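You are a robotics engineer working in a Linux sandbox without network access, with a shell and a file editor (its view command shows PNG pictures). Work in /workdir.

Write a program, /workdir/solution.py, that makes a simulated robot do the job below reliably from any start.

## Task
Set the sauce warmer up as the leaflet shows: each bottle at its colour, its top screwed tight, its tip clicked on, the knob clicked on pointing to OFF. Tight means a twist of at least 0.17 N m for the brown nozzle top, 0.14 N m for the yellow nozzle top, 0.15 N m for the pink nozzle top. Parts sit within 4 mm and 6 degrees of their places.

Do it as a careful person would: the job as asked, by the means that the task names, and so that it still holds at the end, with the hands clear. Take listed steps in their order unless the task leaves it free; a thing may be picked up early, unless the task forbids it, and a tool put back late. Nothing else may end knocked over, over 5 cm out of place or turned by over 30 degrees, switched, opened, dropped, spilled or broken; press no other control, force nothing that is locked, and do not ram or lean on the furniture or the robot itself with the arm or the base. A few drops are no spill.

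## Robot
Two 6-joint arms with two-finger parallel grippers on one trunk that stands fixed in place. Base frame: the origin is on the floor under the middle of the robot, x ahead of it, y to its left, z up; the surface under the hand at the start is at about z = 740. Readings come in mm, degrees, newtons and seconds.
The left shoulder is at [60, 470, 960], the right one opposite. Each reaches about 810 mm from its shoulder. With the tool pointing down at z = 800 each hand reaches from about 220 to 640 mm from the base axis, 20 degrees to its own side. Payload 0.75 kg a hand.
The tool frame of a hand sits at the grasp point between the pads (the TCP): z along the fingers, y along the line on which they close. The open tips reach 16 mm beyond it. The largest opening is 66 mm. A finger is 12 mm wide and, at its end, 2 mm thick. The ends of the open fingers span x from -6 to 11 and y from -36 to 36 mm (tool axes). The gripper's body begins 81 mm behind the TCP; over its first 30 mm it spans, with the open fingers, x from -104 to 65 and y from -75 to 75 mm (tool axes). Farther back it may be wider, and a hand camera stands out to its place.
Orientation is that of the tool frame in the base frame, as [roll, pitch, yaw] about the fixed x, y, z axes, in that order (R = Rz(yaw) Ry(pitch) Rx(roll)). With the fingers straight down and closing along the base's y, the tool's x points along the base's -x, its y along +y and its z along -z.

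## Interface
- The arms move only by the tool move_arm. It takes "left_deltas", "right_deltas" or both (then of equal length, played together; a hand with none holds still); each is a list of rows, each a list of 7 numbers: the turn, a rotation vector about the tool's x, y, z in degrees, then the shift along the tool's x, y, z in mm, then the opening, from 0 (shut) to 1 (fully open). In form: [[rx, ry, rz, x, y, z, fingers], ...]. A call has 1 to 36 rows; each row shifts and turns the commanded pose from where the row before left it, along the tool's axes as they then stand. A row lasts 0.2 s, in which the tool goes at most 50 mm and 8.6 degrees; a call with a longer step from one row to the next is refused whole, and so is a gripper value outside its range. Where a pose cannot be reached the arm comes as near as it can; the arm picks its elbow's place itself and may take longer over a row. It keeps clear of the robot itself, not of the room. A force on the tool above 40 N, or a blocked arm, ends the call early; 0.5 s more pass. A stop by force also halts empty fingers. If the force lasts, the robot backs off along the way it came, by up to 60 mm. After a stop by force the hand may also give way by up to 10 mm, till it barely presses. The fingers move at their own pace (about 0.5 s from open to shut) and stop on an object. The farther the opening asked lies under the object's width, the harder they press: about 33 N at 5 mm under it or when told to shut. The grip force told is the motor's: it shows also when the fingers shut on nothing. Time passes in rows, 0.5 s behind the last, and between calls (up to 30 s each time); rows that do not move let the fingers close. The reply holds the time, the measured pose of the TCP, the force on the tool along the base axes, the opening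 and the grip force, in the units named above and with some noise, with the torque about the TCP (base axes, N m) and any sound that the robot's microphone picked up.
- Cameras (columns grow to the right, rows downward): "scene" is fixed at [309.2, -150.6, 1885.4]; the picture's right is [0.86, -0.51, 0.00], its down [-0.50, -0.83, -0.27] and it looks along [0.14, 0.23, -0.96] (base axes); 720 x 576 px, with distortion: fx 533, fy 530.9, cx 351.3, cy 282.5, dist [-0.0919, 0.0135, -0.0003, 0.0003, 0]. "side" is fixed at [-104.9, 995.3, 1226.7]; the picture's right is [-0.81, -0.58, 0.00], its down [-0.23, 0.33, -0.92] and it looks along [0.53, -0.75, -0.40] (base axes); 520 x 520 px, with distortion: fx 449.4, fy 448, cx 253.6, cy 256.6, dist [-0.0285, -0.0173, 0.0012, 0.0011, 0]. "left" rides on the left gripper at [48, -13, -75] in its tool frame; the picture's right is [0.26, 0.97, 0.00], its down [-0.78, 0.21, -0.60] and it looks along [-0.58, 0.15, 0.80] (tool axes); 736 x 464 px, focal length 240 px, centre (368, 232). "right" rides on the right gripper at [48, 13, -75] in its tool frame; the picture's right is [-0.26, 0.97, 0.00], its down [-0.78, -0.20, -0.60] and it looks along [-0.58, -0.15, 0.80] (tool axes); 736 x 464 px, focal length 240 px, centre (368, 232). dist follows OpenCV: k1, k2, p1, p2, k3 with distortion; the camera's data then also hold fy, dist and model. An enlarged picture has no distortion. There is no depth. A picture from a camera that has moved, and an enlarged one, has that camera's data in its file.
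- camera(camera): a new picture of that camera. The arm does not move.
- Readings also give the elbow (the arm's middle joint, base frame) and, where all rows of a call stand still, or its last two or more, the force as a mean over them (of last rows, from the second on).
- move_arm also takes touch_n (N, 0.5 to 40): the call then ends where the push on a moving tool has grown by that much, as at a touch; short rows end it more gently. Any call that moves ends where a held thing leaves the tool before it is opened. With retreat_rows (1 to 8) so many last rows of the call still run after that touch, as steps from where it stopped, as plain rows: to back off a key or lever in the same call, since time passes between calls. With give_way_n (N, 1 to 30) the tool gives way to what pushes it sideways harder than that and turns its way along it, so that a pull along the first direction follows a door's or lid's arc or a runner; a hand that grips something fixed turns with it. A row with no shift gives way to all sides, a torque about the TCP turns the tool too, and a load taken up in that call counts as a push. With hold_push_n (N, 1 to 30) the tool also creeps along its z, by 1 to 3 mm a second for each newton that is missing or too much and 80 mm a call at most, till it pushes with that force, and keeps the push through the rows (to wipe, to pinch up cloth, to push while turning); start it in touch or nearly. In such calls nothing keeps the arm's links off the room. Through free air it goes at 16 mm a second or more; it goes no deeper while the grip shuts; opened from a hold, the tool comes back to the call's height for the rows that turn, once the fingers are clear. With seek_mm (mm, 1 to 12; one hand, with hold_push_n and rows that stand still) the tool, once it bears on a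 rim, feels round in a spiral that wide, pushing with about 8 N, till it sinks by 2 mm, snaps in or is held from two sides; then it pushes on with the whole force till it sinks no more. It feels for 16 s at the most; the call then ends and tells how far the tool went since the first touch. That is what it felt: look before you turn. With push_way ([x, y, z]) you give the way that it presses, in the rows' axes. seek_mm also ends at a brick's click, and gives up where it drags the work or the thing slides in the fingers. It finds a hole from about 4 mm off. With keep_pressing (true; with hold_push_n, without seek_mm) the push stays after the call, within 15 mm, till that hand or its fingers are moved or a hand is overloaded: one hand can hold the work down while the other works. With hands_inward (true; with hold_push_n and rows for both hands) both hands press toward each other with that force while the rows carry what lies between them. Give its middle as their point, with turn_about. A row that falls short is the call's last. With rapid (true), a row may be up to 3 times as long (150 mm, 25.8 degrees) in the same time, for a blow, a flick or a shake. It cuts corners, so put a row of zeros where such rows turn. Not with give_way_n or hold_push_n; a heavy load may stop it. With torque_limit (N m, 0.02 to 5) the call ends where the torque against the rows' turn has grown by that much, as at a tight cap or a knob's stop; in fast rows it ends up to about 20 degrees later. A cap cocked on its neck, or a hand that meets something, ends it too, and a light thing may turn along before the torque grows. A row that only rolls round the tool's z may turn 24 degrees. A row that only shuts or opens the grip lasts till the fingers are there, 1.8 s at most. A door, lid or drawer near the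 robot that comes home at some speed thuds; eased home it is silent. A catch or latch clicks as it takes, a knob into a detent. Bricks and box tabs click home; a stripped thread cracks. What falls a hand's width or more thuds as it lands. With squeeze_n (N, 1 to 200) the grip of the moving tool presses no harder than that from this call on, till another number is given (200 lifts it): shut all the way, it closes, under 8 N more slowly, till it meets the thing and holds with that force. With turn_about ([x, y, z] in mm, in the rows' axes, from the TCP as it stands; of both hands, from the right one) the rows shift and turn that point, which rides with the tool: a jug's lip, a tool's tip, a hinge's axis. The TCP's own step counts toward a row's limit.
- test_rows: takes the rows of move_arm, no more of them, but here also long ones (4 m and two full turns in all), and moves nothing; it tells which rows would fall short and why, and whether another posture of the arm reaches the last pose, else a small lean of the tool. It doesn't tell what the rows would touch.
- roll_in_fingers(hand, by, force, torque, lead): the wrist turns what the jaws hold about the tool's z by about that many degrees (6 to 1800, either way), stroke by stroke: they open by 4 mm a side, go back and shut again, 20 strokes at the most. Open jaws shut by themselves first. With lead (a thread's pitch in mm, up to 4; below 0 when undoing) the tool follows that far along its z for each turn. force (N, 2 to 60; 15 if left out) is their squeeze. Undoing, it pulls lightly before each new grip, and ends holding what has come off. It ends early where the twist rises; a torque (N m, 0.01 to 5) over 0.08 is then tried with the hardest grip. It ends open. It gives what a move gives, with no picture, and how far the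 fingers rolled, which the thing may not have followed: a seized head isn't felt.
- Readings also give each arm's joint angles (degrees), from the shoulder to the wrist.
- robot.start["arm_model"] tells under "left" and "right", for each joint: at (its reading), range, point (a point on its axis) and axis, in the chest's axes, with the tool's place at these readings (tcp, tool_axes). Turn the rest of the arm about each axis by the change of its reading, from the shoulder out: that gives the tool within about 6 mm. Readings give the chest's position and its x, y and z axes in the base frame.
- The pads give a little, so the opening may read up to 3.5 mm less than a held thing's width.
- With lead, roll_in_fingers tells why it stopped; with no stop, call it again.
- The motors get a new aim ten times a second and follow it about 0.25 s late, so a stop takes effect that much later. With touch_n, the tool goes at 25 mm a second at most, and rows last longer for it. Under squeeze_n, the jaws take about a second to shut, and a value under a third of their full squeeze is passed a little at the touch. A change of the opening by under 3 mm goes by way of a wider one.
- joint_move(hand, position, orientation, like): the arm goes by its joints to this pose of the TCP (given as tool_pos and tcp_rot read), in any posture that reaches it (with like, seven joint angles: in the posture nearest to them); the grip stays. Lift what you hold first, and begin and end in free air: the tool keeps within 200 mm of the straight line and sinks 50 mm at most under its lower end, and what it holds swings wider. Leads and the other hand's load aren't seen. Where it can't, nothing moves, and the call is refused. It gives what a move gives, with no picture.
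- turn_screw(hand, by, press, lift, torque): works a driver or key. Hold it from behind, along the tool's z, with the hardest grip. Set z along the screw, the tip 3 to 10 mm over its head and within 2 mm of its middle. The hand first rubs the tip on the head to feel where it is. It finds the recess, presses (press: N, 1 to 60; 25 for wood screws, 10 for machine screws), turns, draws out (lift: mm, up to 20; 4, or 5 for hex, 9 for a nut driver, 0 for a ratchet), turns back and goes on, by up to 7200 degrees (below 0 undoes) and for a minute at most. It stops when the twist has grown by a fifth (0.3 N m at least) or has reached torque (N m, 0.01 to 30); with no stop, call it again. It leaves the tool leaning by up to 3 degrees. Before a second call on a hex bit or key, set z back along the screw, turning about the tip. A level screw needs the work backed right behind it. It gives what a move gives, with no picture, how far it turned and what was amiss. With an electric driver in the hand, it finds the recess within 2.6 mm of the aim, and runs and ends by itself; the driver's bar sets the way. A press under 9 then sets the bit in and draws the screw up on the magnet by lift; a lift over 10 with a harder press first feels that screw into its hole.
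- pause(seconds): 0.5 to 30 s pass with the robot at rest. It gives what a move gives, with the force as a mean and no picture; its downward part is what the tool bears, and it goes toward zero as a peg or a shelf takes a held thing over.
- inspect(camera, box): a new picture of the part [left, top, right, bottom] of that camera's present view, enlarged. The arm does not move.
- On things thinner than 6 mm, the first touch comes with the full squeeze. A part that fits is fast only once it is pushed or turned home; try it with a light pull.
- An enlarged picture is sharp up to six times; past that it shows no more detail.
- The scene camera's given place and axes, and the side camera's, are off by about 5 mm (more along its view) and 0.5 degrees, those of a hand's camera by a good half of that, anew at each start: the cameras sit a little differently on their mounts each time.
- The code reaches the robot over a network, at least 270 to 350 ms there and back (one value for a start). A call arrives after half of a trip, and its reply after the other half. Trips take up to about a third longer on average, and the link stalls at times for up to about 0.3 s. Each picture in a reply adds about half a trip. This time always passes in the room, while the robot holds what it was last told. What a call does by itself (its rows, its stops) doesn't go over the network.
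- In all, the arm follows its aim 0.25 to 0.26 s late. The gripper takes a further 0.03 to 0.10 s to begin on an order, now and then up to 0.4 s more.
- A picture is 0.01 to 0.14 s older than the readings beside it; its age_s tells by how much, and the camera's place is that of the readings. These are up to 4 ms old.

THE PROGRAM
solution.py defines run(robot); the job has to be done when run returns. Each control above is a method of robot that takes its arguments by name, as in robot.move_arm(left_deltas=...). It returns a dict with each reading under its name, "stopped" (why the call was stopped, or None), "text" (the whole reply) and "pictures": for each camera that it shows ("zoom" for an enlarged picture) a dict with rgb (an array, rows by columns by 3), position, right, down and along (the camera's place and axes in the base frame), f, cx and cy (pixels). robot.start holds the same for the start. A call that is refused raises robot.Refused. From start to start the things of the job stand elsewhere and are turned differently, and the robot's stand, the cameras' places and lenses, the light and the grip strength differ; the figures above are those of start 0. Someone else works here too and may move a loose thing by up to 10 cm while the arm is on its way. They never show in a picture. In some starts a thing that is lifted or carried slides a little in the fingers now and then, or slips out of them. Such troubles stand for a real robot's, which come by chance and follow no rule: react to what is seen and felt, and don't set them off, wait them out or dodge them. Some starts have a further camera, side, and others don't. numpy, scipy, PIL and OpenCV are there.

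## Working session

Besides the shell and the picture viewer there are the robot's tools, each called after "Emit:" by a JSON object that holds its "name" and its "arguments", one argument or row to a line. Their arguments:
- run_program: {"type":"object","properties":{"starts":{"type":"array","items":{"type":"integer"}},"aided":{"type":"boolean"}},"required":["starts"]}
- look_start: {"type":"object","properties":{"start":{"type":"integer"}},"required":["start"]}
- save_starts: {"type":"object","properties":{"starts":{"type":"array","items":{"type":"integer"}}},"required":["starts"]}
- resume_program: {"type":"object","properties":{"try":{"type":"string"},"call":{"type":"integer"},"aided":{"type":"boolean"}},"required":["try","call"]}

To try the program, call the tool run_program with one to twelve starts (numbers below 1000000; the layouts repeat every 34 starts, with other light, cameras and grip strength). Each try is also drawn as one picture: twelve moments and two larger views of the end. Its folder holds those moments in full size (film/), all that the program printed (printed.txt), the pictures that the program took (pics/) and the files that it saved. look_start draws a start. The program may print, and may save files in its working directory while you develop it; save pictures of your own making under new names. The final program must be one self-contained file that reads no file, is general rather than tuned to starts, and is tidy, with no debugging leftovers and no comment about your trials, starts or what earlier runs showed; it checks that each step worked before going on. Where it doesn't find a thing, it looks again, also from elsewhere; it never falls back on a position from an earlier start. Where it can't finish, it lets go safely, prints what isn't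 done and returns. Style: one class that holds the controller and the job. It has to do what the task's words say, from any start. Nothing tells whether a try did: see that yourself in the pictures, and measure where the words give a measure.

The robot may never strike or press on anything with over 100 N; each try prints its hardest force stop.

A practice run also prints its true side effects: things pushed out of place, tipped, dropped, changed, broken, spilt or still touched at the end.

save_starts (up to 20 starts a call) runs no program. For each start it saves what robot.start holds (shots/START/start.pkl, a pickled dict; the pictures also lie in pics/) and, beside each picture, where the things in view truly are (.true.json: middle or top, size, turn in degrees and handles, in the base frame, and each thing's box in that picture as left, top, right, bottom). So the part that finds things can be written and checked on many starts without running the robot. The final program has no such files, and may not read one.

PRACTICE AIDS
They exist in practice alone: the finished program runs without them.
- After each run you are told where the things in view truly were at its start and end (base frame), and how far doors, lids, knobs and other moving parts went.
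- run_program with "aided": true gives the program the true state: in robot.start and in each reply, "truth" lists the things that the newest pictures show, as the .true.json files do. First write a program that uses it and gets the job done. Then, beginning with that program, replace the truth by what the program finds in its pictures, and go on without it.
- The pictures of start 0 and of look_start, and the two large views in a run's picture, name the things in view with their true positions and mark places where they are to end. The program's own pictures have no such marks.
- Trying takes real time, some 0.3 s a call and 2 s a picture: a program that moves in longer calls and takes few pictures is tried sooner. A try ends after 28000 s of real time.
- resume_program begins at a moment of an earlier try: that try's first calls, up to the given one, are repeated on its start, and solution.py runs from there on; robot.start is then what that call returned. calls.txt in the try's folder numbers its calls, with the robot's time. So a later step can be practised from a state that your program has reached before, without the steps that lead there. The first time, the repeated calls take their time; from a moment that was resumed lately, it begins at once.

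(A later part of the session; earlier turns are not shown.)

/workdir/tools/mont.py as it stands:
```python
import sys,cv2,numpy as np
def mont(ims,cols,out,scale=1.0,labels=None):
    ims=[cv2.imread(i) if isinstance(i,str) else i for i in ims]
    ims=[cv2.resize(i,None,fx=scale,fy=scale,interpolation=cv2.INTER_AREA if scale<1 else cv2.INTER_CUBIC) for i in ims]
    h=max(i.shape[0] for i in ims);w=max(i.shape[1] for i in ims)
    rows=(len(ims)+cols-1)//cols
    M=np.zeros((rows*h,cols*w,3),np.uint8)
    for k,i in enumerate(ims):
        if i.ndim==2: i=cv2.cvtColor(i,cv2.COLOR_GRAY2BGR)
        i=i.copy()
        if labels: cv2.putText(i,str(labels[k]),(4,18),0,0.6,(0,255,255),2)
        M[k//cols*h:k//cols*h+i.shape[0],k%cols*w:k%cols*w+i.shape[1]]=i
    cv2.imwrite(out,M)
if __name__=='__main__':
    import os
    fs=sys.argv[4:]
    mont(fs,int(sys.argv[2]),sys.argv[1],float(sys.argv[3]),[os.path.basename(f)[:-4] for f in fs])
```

View /workdir/view/a.png

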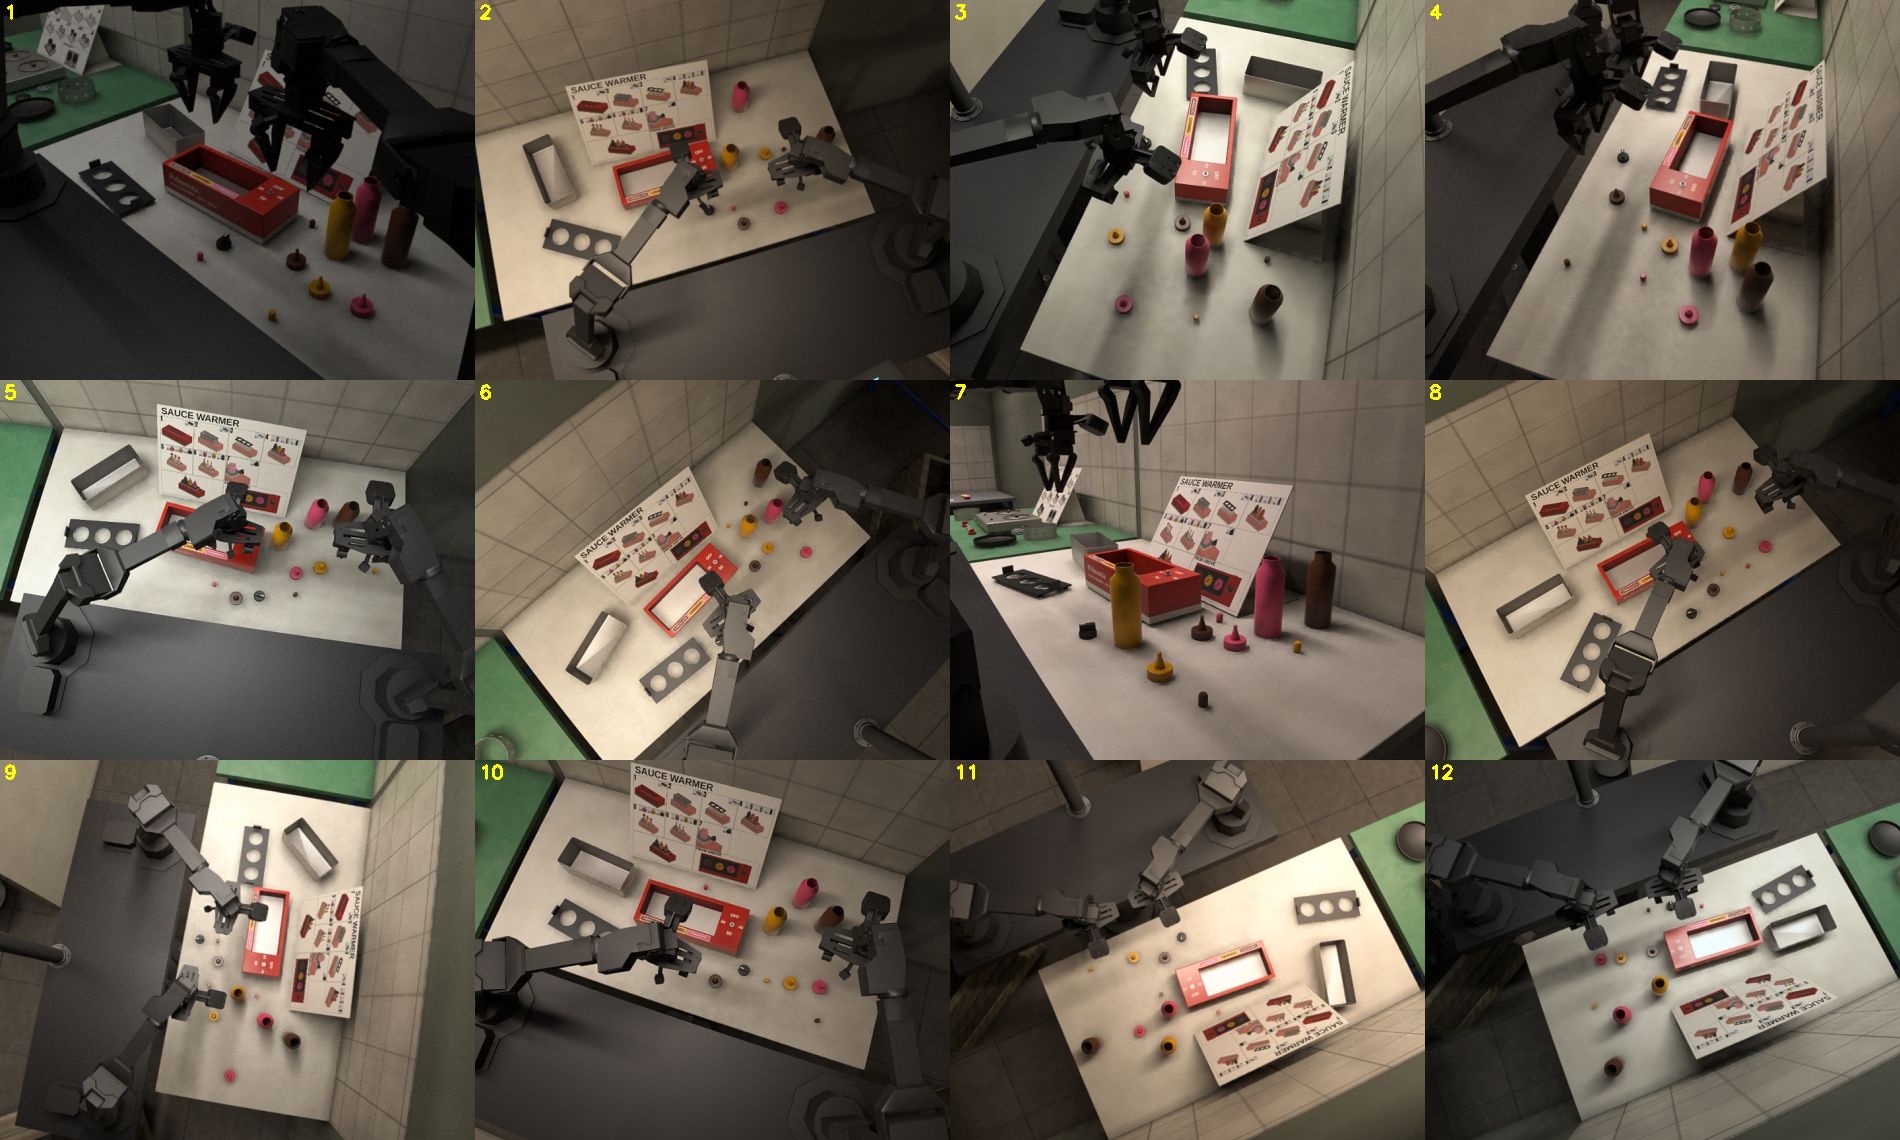

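View /workdir/view/b.png

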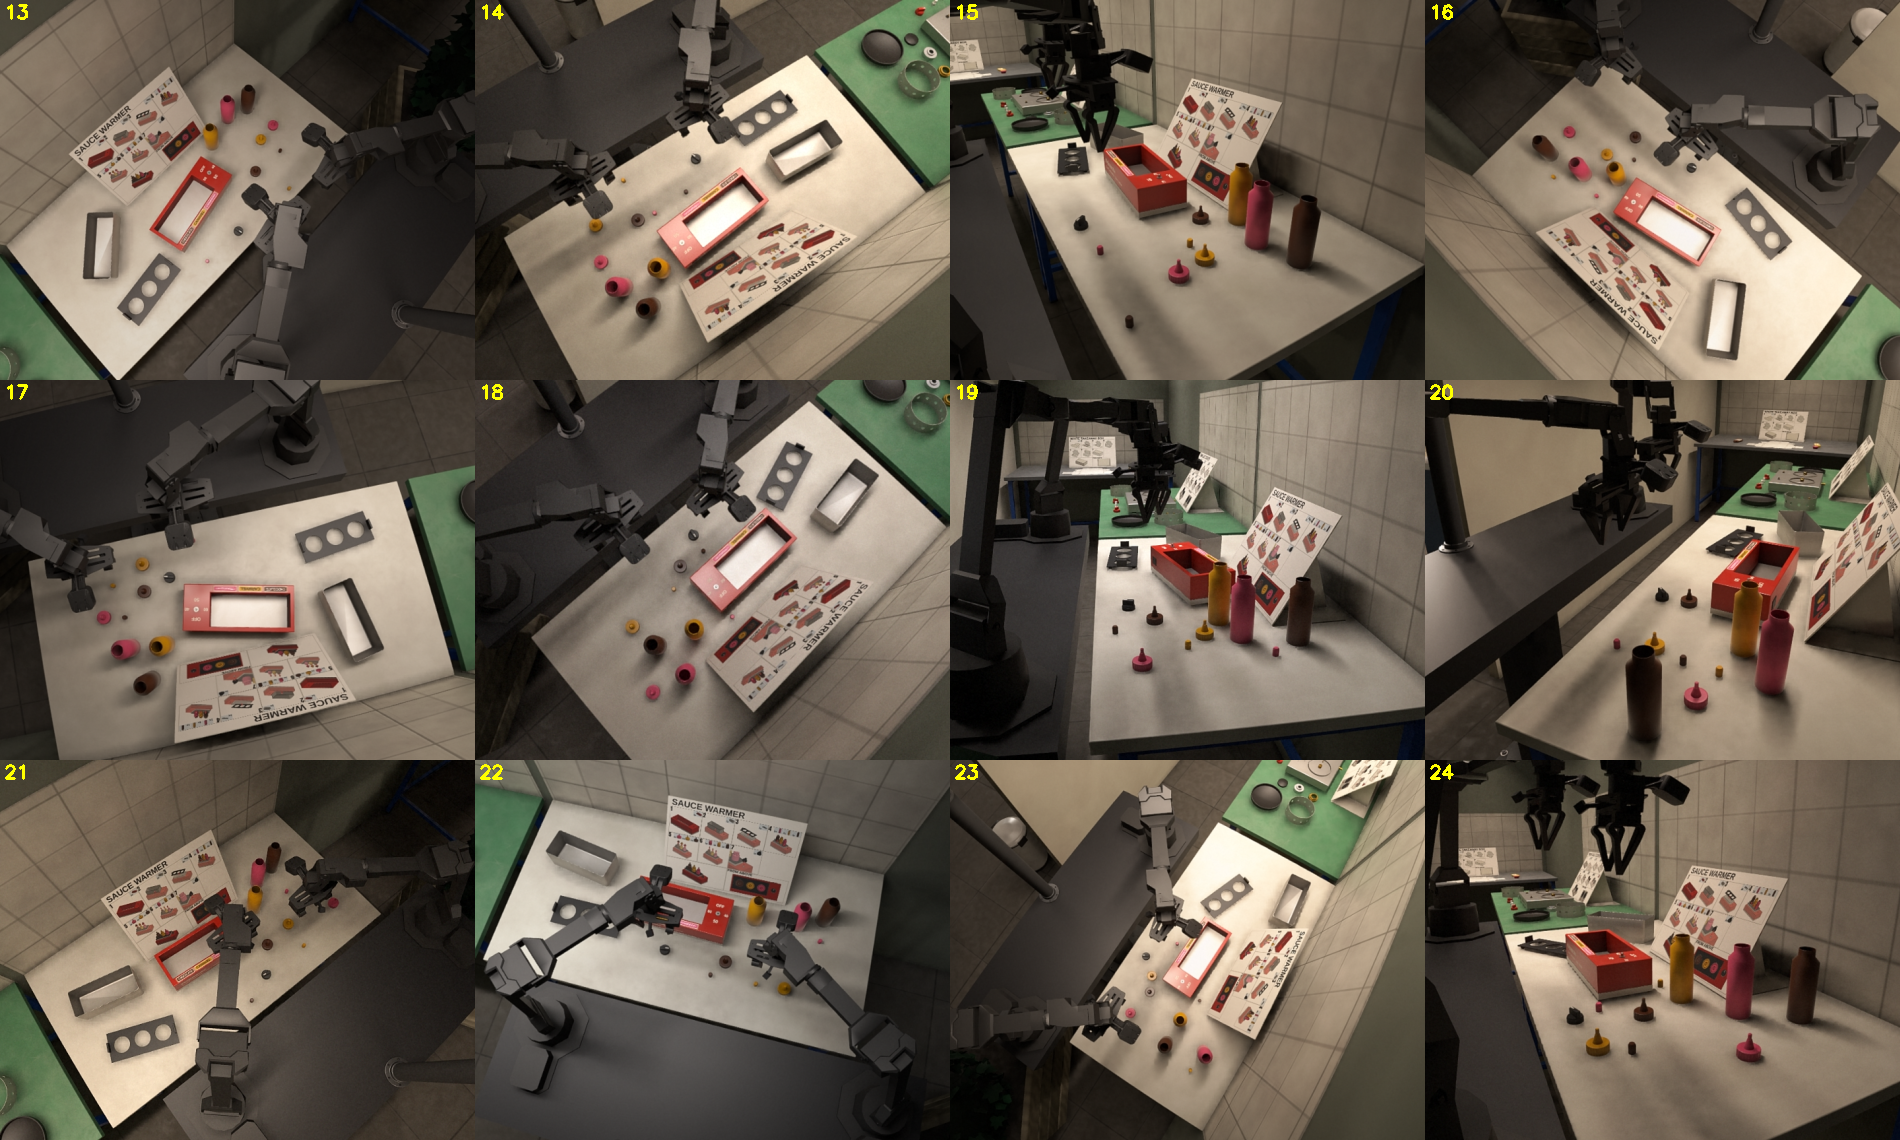

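View /workdir/view/c.png

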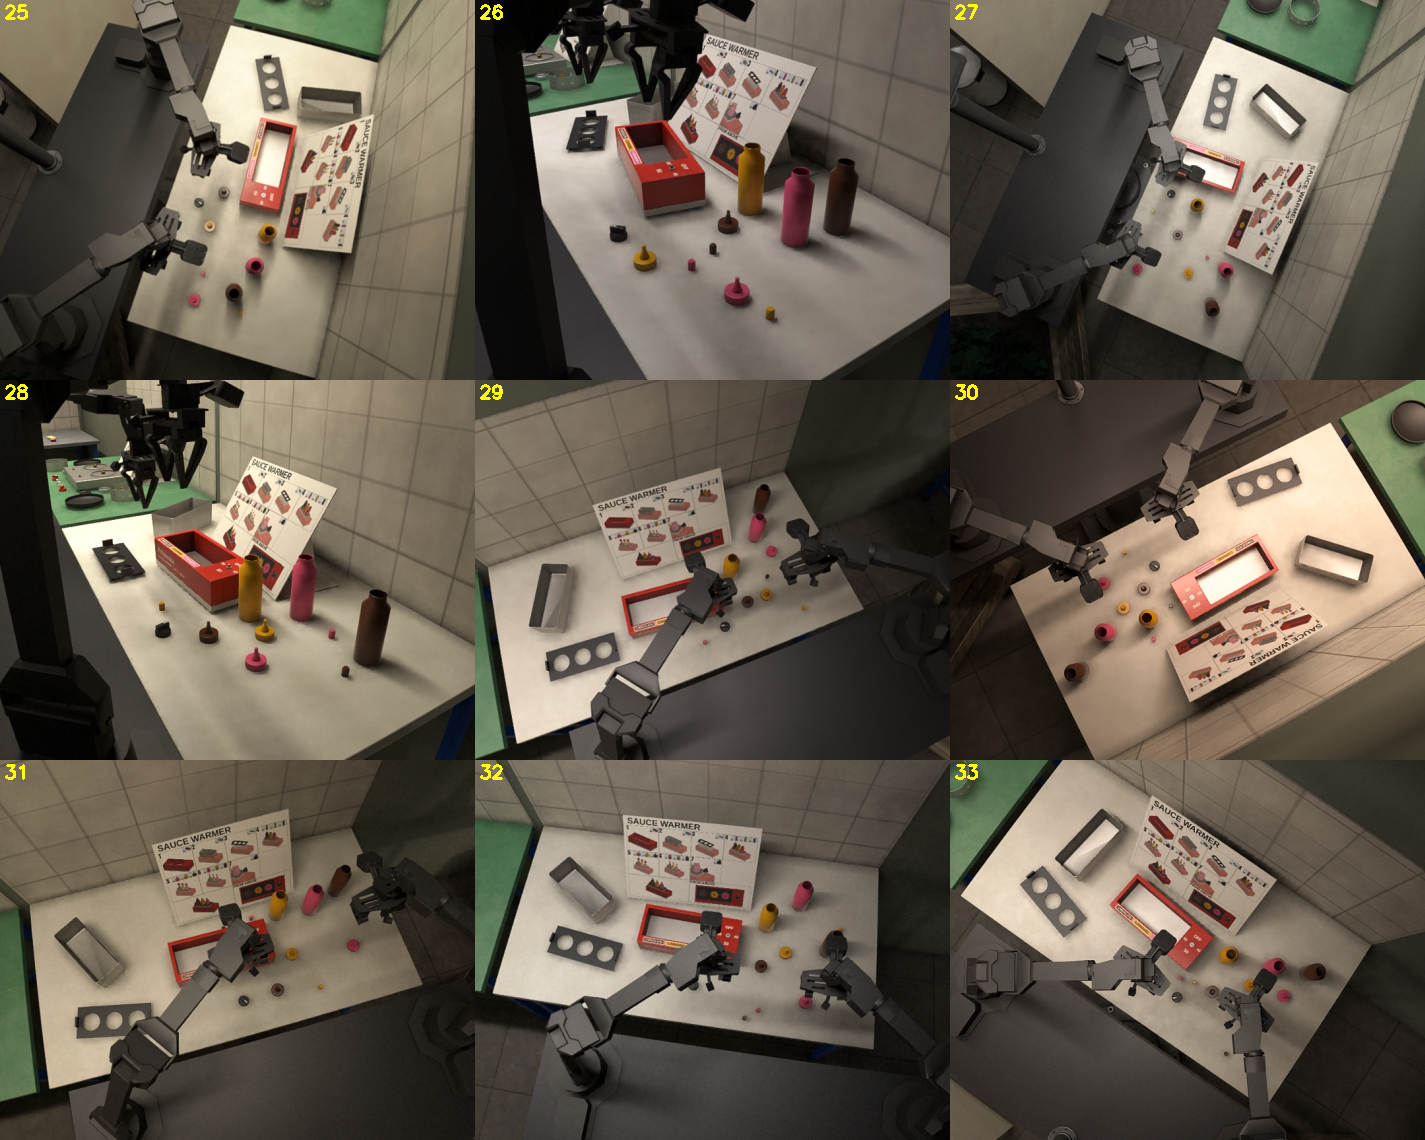

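```bash
cd /workdir; cat > solution.py <<'E'
import numpy as np, cv2, pickle
def proj(p,X):
    X=np.atleast_2d(X)-p['position']
    x=X@p['right'];y=X@p['down'];z=X@p['along']
    x=x/z;y=y/z
    if 'dist' in p:
        k1,k2,p1,p2,k3=p['dist'];r=x*x+y*y;g=1+k1*r+k2*r*r+k3*r**3
        x,y=x*g+2*p1*x*y+p2*(r+2*x*x),y*g+p1*(r+2*y*y)+2*p2*x*y
    return np.c_[p['f']*x+p['cx'],p.get('fy',p['f'])*y+p['cy']]
def run(robot):
    print([a for a in dir(robot) if not a.startswith('_')])
    s=robot.start
    print(s['truth'])
    p=s['pictures']['scene']
    for t in s['truth']:
        c=np.array(t['centre']);r=np.linalg.norm(t['size'])/2
        u=proj(p,c)[0];d=(c-p['position'])@p['along'];h=max(r*p['f']/d,20)
        if t['name']=='leaflet':
            for i in (-1,0):
                for j in (-1,0):
                    b=[u[0]+i*h*.85,u[1]+j*h*.85,u[0]+(i+1)*h*.85,u[1]+(j+1)*h*.85]
                    b=[int(max(0,v)) for v in b]
                    r=robot.inspect(camera='scene',box=b)
                    print(t['name'],b,r['text'],{k:(v if k!='rgb' else v.shape) for k,v in r['pictures']['zoom'].items()})
        elif t['name'].startswith(('yellow','thermo','warmer','water','bottle')):
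            b=[int(max(0,v)) for v in [u[0]-h,u[1]-h,u[0]+h,u[1]+h]]
            r=robot.inspect(camera='scene',box=b)
            print(t['name'],b,r['text'],{k:(v if k!='rgb' else v.shape) for k,v in r['pictures']['zoom'].items()})
E
```

```text
(no output)
```

Emit:
{"name": "run_program", "arguments": {
  "starts": [10,26],
  "aided": true
}}

```text
start 10: the program ran to its end; ended at 4 s after 7 calls; force stops 0; side effects: none; picture: runs/003_start10/film.png
truly, at the start (base frame, mm): warmer housing middle [470.0, 40.0, 788.0], turned -90.0 degrees; water pan middle [536.0, 371.0, 782.0], turned -97.0 degrees; bottle plate middle [348.0, 344.0, 757.0], turned -101.0 degrees; brown squeeze bottle middle [583.0, -344.0, 814.0], turned 144.0 degrees; yellow squeeze bottle middle [529.0, -193.0, 814.0], turned 172.0 degrees; pink squeeze bottle middle [640.0, -256.0, 814.0], turned -124.0 degrees; brown nozzle top middle [317.0, -82.0, 761.0], turned -63.0 degrees; brown tip cap middle [299.0, -399.0, 749.0], turned -76.0 degrees; yellow nozzle top middle [380.0, -293.0, 761.0], turned 63.0 degrees; yellow tip cap middle [366.0, -225.0, 749.0], turned 61.0 degrees; pink nozzle top middle [396.0, -380.0, 761.0], turned 154.0 degrees; pink tip cap middle [592.0, 39.0, 749.0], turned -109.0 degrees; thermostat knob middle [376.0, -153.0, 753.0], turned -2.0 degrees
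truly, at the end (base frame, mm): warmer housing middle [470.0, 40.0, 788.0], turned -90.0 degrees; water pan middle [536.0, 371.0, 782.0], turned -97.0 degrees; bottle plate middle [348.0, 344.0, 757.0], turned -101.0 degrees; brown squeeze bottle middle [583.0, -344.0, 814.0], turned 144.0 degrees; yellow squeeze bottle middle [529.0, -193.0, 814.0], turned 172.0 degrees; pink squeeze bottle middle [640.0, -256.0, 814.0], turned -124.0 degrees; brown nozzle top middle [317.0, -82.0, 761.0], turned -63.0 degrees; brown tip cap middle [299.0, -399.0, 749.0], turned -76.0 degrees; yellow nozzle top middle [380.0, -293.0, 761.0], turned 63.0 degrees; yellow tip cap middle [366.0, -225.0, 749.0], turned 61.0 degrees; pink nozzle top middle [396.0, -380.0, 761.0], turned 154.0 degrees; pink tip cap middle [592.0, 39.0, 749.0], turned -109.0 degrees; thermostat knob middle [376.0, -153.0, 753.0], turned -2.0 degrees
e': [376.0, -153.0, 753.0], 'size': [34.0, 34.0, 26.0], 'yaw': -2.0, 'tilt': 0, 'foot_top_z': [740.0, 766.0]}]
warmer housing [230, 151, 411, 332] 3.16 times; it has an f, cx and cy of its own {'position': array([ 160.6, -123.7, 1838.2]), 'right': array([ 0.3103, -0.9506,  0.    ]), 'down': array([-0.9221, -0.301 , -0.2432]), 'along': array([ 0.2312,  0.0755, -0.97  ]), 'f': 1781.6, 'cx': 458.4, 'cy': 420.7, 'age_s': 0.118, 'rgb': (579, 720, 3)}
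water pan [116, 104, 242, 230] 4.42 times; it has an f, cx and cy of its own {'position': array([ 160.6, -123.7, 1838.2]), 'right': array([ 0.3103, -0.9506,  0.    ]), 'down': array([-0.9221, -0.301 , -0.2432]), 'along': array([ 0.2312,  0.0755, -0.97  ]), 'f': 2492.8, 'cx': 1136.1, 'cy': 812.2, 'age_s': 0.094, 'rgb': (579, 720, 3)}
bottle plate [96, 193, 223, 321] 4.41 times; it has an f, cx and cy of its own {'position': array([ 160.6, -123.7, 1838.2]), 'right': array([ 0.3103, -0.9506,  0.    ]), 'down': array([-0.9221, -0.301 , -0.2432]), 'along': array([ 0.2312,  0.0755, -0.97  ]), 'f': 2486.0, 'cx': 1218.9, 'cy': 404.6, 'age_s': 0.087, 'rgb': (579, 720, 3)}
yellow squeeze bottle [402, 202, 489, 289] 6.57 times; it has an f, cx and cy of its own {'position': array([ 160.6, -123.7, 1838.2]), 'right': array([ 0.3103, -0.9506,  0.    ]), 'down': array([-0.9221, -0.301 , -0.2432]), 'along': array([ 0.2312,  0.0755, -0.97  ]), 'f': 3709.0, 'cx': -262.8, 'cy': 535.2, 'age_s': 0.103, 'rgb': (579, 720, 3)}
yellow nozzle top [450, 319, 490, 359] 14.27 times; it has an f, cx and cy of its own {'position': array([ 160.6, -123.7, 1838.2]), 'right': array([ 0.3103, -0.9506,  0.    ]), 'down': array([-0.9221, -0.301 , -0.2432]), 'along': array([ 0.2312,  0.0755, -0.97  ]), 'f': 8052.3, 'cx': -1343.4, 'cy': -525.4, 'age_s': 0.115, 'rgb': (579, 720, 3)}
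yellow tip cap [413, 316, 453, 356] 14.30 times; it has an f, cx and cy of its own {'position': array([ 160.6, -123.7, 1838.2]), 'right': array([ 0.3103, -0.9506,  0.    ]), 'down': array([-0.9221, -0.301 , -0.2432]), 'along': array([ 0.2312,  0.0755, -0.97  ]), 'f': 8069.9, 'cx': -812.5, 'cy': -482.0, 'age_s': 0.105, 'rgb': (579, 720, 3)}
thermostat knob [379, 300, 419, 340] 14.37 times; it has an f, cx and cy of its own {'position': array([ 160.6, -123.7, 1838.2]), 'right': array([ 0.3103, -0.9506,  0.    ]), 'down': array([-0.9221, -0.301 , -0.2432]), 'along': array([ 0.2312,  0.0755, -0.97  ]), 'f': 8105.6, 'cx': -326.6, 'cy': -253.0, 'age_s': 0.097, 'rgb': (579, 720, 3)}

start 26: the program ran to its end; ended at 6 s after 11 calls; force stops 0; side effects: none; picture: runs/003_start26/film.png
truly, at the start (base frame, mm): warmer housing middle [471.0, 202.0, 788.0], turned -102.0 degrees; water pan middle [664.0, 548.0, 782.0], turned 24.0 degrees; bottle plate middle [425.0, 554.0, 757.0], turned -114.0 degrees; brown squeeze bottle middle [675.0, -171.0, 814.0], turned -104.0 degrees; yellow squeeze bottle middle [572.0, -23.0, 814.0], turned 87.0 degrees; pink squeeze bottle middle [579.0, -156.0, 814.0], turned 144.0 degrees; brown nozzle top middle [496.0, -55.0, 761.0], turned -9.0 degrees; brown tip cap middle [429.0, -106.0, 749.0], turned 13.0 degrees; yellow nozzle top middle [309.0, -71.0, 761.0], turned -8.0 degrees; yellow tip cap middle [415.0, -291.0, 749.0], turned -80.0 degrees; pink nozzle top middle [398.0, -226.0, 761.0], turned -103.0 degrees; pink tip cap middle [373.0, -126.0, 749.0], turned -28.0 degrees; thermostat knob middle [301.0, 31.0, 753.0], turned 48.0 degrees; leaflet middle [710.0, 232.0, 873.0], turned -89.0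 degrees
truly, at the end (base frame, mm): warmer housing middle [471.0, 202.0, 788.0], turned -102.0 degrees; water pan middle [664.0, 548.0, 782.0], turned 24.0 degrees; bottle plate middle [425.0, 554.0, 757.0], turned -114.0 degrees; brown squeeze bottle middle [675.0, -171.0, 814.0], turned -104.0 degrees; yellow squeeze bottle middle [572.0, -23.0, 814.0], turned 87.0 degrees; pink squeeze bottle middle [579.0, -156.0, 814.0], turned 144.0 degrees; brown nozzle top middle [496.0, -55.0, 761.0], turned -9.0 degrees; brown tip cap middle [429.0, -106.0, 749.0], turned 13.0 degrees; yellow nozzle top middle [309.0, -71.0, 761.0], turned -8.0 degrees; yellow tip cap middle [415.0, -291.0, 749.0], turned -80.0 degrees; pink nozzle top middle [398.0, -226.0, 761.0], turned -103.0 degrees; pink tip cap middle [373.0, -126.0, 749.0], turned -28.0 degrees; thermostat knob middle [301.0, 31.0, 753.0], turned 48.0 degrees; leaflet middle [710.0, 232.0, 873.0], turned -89.0 degrees
0.4102, -0.8754]), 'along': array([ 0.4632,  0.7428, -0.4834]), 'f': 3296.0, 'cx': 59.3, 'cy': 326.2, 'age_s': 0.026, 'rgb': (579, 720, 3)}
yellow nozzle top [224, 358, 286, 419] 9.33 times; it has an f, cx and cy of its own {'position': array([  54. , -688.6, 1265.3]), 'right': array([ 0.8486, -0.5291,  0.    ]), 'down': array([-0.2558, -0.4102, -0.8754]), 'along': array([ 0.4632,  0.7428, -0.4834]), 'f': 6688.4, 'cx': 1262.4, 'cy': -708.2, 'age_s': 0.032, 'rgb': (579, 720, 3)}
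yellow tip cap [427, 457, 467, 497] 14.00 times; it has an f, cx and cy of its own {'position': array([  54. , -688.6, 1265.3]), 'right': array([ 0.8486, -0.5291,  0.    ]), 'down': array([-0.2558, -0.4102, -0.8754]), 'along': array([ 0.4632,  0.7428, -0.4834]), 'f': 10039.5, 'cx': -991.7, 'cy': -2469.0, 'age_s': 0.032, 'rgb': (579, 720, 3)}
thermostat knob [193, 332, 236, 375] 13.28 times; it has an f, cx and cy of its own {'position': array([  54. , -688.6, 1265.3]), 'right': array([ 0.8486, -0.5291,  0.    ]), 'down': array([-0.2558, -0.4102, -0.8754]), 'along': array([ 0.4632,  0.7428, -0.4834]), 'f': 9522.6, 'cx': 2185.0, 'cy': -662.3, 'age_s': 0.035, 'rgb': (579, 720, 3)}
leaflet [255, 22, 393, 160] 4.08 times; it has an f, cx and cy of its own {'position': array([  54. , -688.6, 1265.3]), 'right': array([ 0.8486, -0.5291,  0.    ]), 'down': array([-0.2558, -0.4102, -0.8754]), 'along': array([ 0.4632,  0.7428, -0.4834]), 'f': 2925.2, 'cx': 473.0, 'cy': 1081.3, 'age_s': 0.031, 'rgb': (579, 720, 3)}
leaflet [255, 160, 393, 298] 4.16 times; it has an f, cx and cy of its own {'position': array([  54. , -688.6, 1265.3]), 'right': array([ 0.8486, -0.5291,  0.    ]), 'down': array([-0.2558, -0.4102, -0.8754]), 'along': array([ 0.4632,  0.7428, -0.4834]), 'f': 2983.2, 'cx': 474.0, 'cy': 513.5, 'age_s': 0.027, 'rgb': (579, 720, 3)}
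leaflet [393, 22, 531, 160] 4.05 times; it has an f, cx and cy of its own {'position': array([  54. , -688.6, 1265.3]), 'right': array([ 0.8486, -0.5291,  0.    ]), 'down': array([-0.2558, -0.4102, -0.8754]), 'along': array([ 0.4632,  0.7428, -0.4834]), 'f': 2903.9, 'cx': -95.2, 'cy': 1077.7, 'age_s': 0.037, 'rgb': (579, 720, 3)}
leaflet [393, 160, 531, 298] 4.14 times; it has an f, cx and cy of its own {'position': array([  54. , -688.6, 1265.3]), 'right': array([ 0.8486, -0.5291,  0.    ]), 'down': array([-0.2558, -0.4102, -0.8754]), 'along': array([ 0.4632,  0.7428, -0.4834]), 'f': 2970.3, 'cx': -101.7, 'cy': 513.5, 'age_s': 0.033, 'rgb': (579, 720, 3)}
```

```bash
cd /workdir; ls -R runs/003_start26; cat runs/003_start26/calls.txt; head -c 600 runs/003_start26/printed.txt; P=runs/003_start26/pics; python3 tools/mont.py view/a.png 2 1 $(ls $P/*zoom.png | sed -n '8p;10p') $(ls $P/*zoom.png | sed -n '9p;11p'); python3 tools/mont.py view/b.png 3 0.9 $(ls $P/*zoom.png | head -7)
```

```text
runs/003_start26:
calls.txt
film
film.png
pics
printed.txt
solution.py

runs/003_start26/film:
00_0s.png
01_0s.png
02_0s.png
03_6s.png
04_6s.png
05_6s.png
06_6s.png
07_6s.png
08_6s.png
09_6s.png
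10_6s.png
11_6s.png

runs/003_start26/pics:
000_left.json
000_left.png
000_right.json
000_right.png
000_scene.json
000_scene.png
000_side.json
000_side.png
001_zoom.json
001_zoom.png
002_zoom.json
002_zoom.png
003_zoom.json
003_zoom.png
004_zoom.json
004_zoom.png
005_zoom.json
005_zoom.png
006_zoom.json
006_zoom.png
007_zoom.json
007_zoom.png
008_zoom.json
008_zoom.png
009_zoom.json
009_zoom.png
010_zoom.json
010_zoom.png
011_zoom.json
011_zoom.png
1 0.2 s inspect
2 0.7 s inspect
3 1.3 s inspect
4 1.8 s inspect
5 2.3 s inspect
6 2.8 s inspect
7 3.4 s inspect
8 3.9 s inspect
9 4.5 s inspect
10 5.0 s inspect
11 5.5 s inspect
['Refused', 'start']
[{'name': 'warmer housing', 'centre': [471.0, 202.0, 788.0], 'size': [312.0, 134.0, 96.0], 'yaw': -102.0, 'tilt': 0, 'foot_top_z': [740.0, 835.0]}, {'name': 'water pan', 'centre': [664.0, 548.0, 782.0], 'size': [224.0, 94.0, 84.0], 'yaw': 24.0, 'tilt': 0, 'foot_top_z': [740.0, 824.0]}, {'name': 'bottle plate', 'centre': [425.0, 554.0, 757.0], 'size': [232.0, 98.0, 33.0], 'yaw': -114.0, 'tilt': 0, 'foot_top_z': [740.0, 773.0]}, {'name': 'brown squeeze bottle', 'centre': [675.0, -171.0, 814.0], 'size': [52.0, 52.0, 149.0], 'yaw': -104.0, 'tilt': 0, 'foot_top_z': [740.0, 889.
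```

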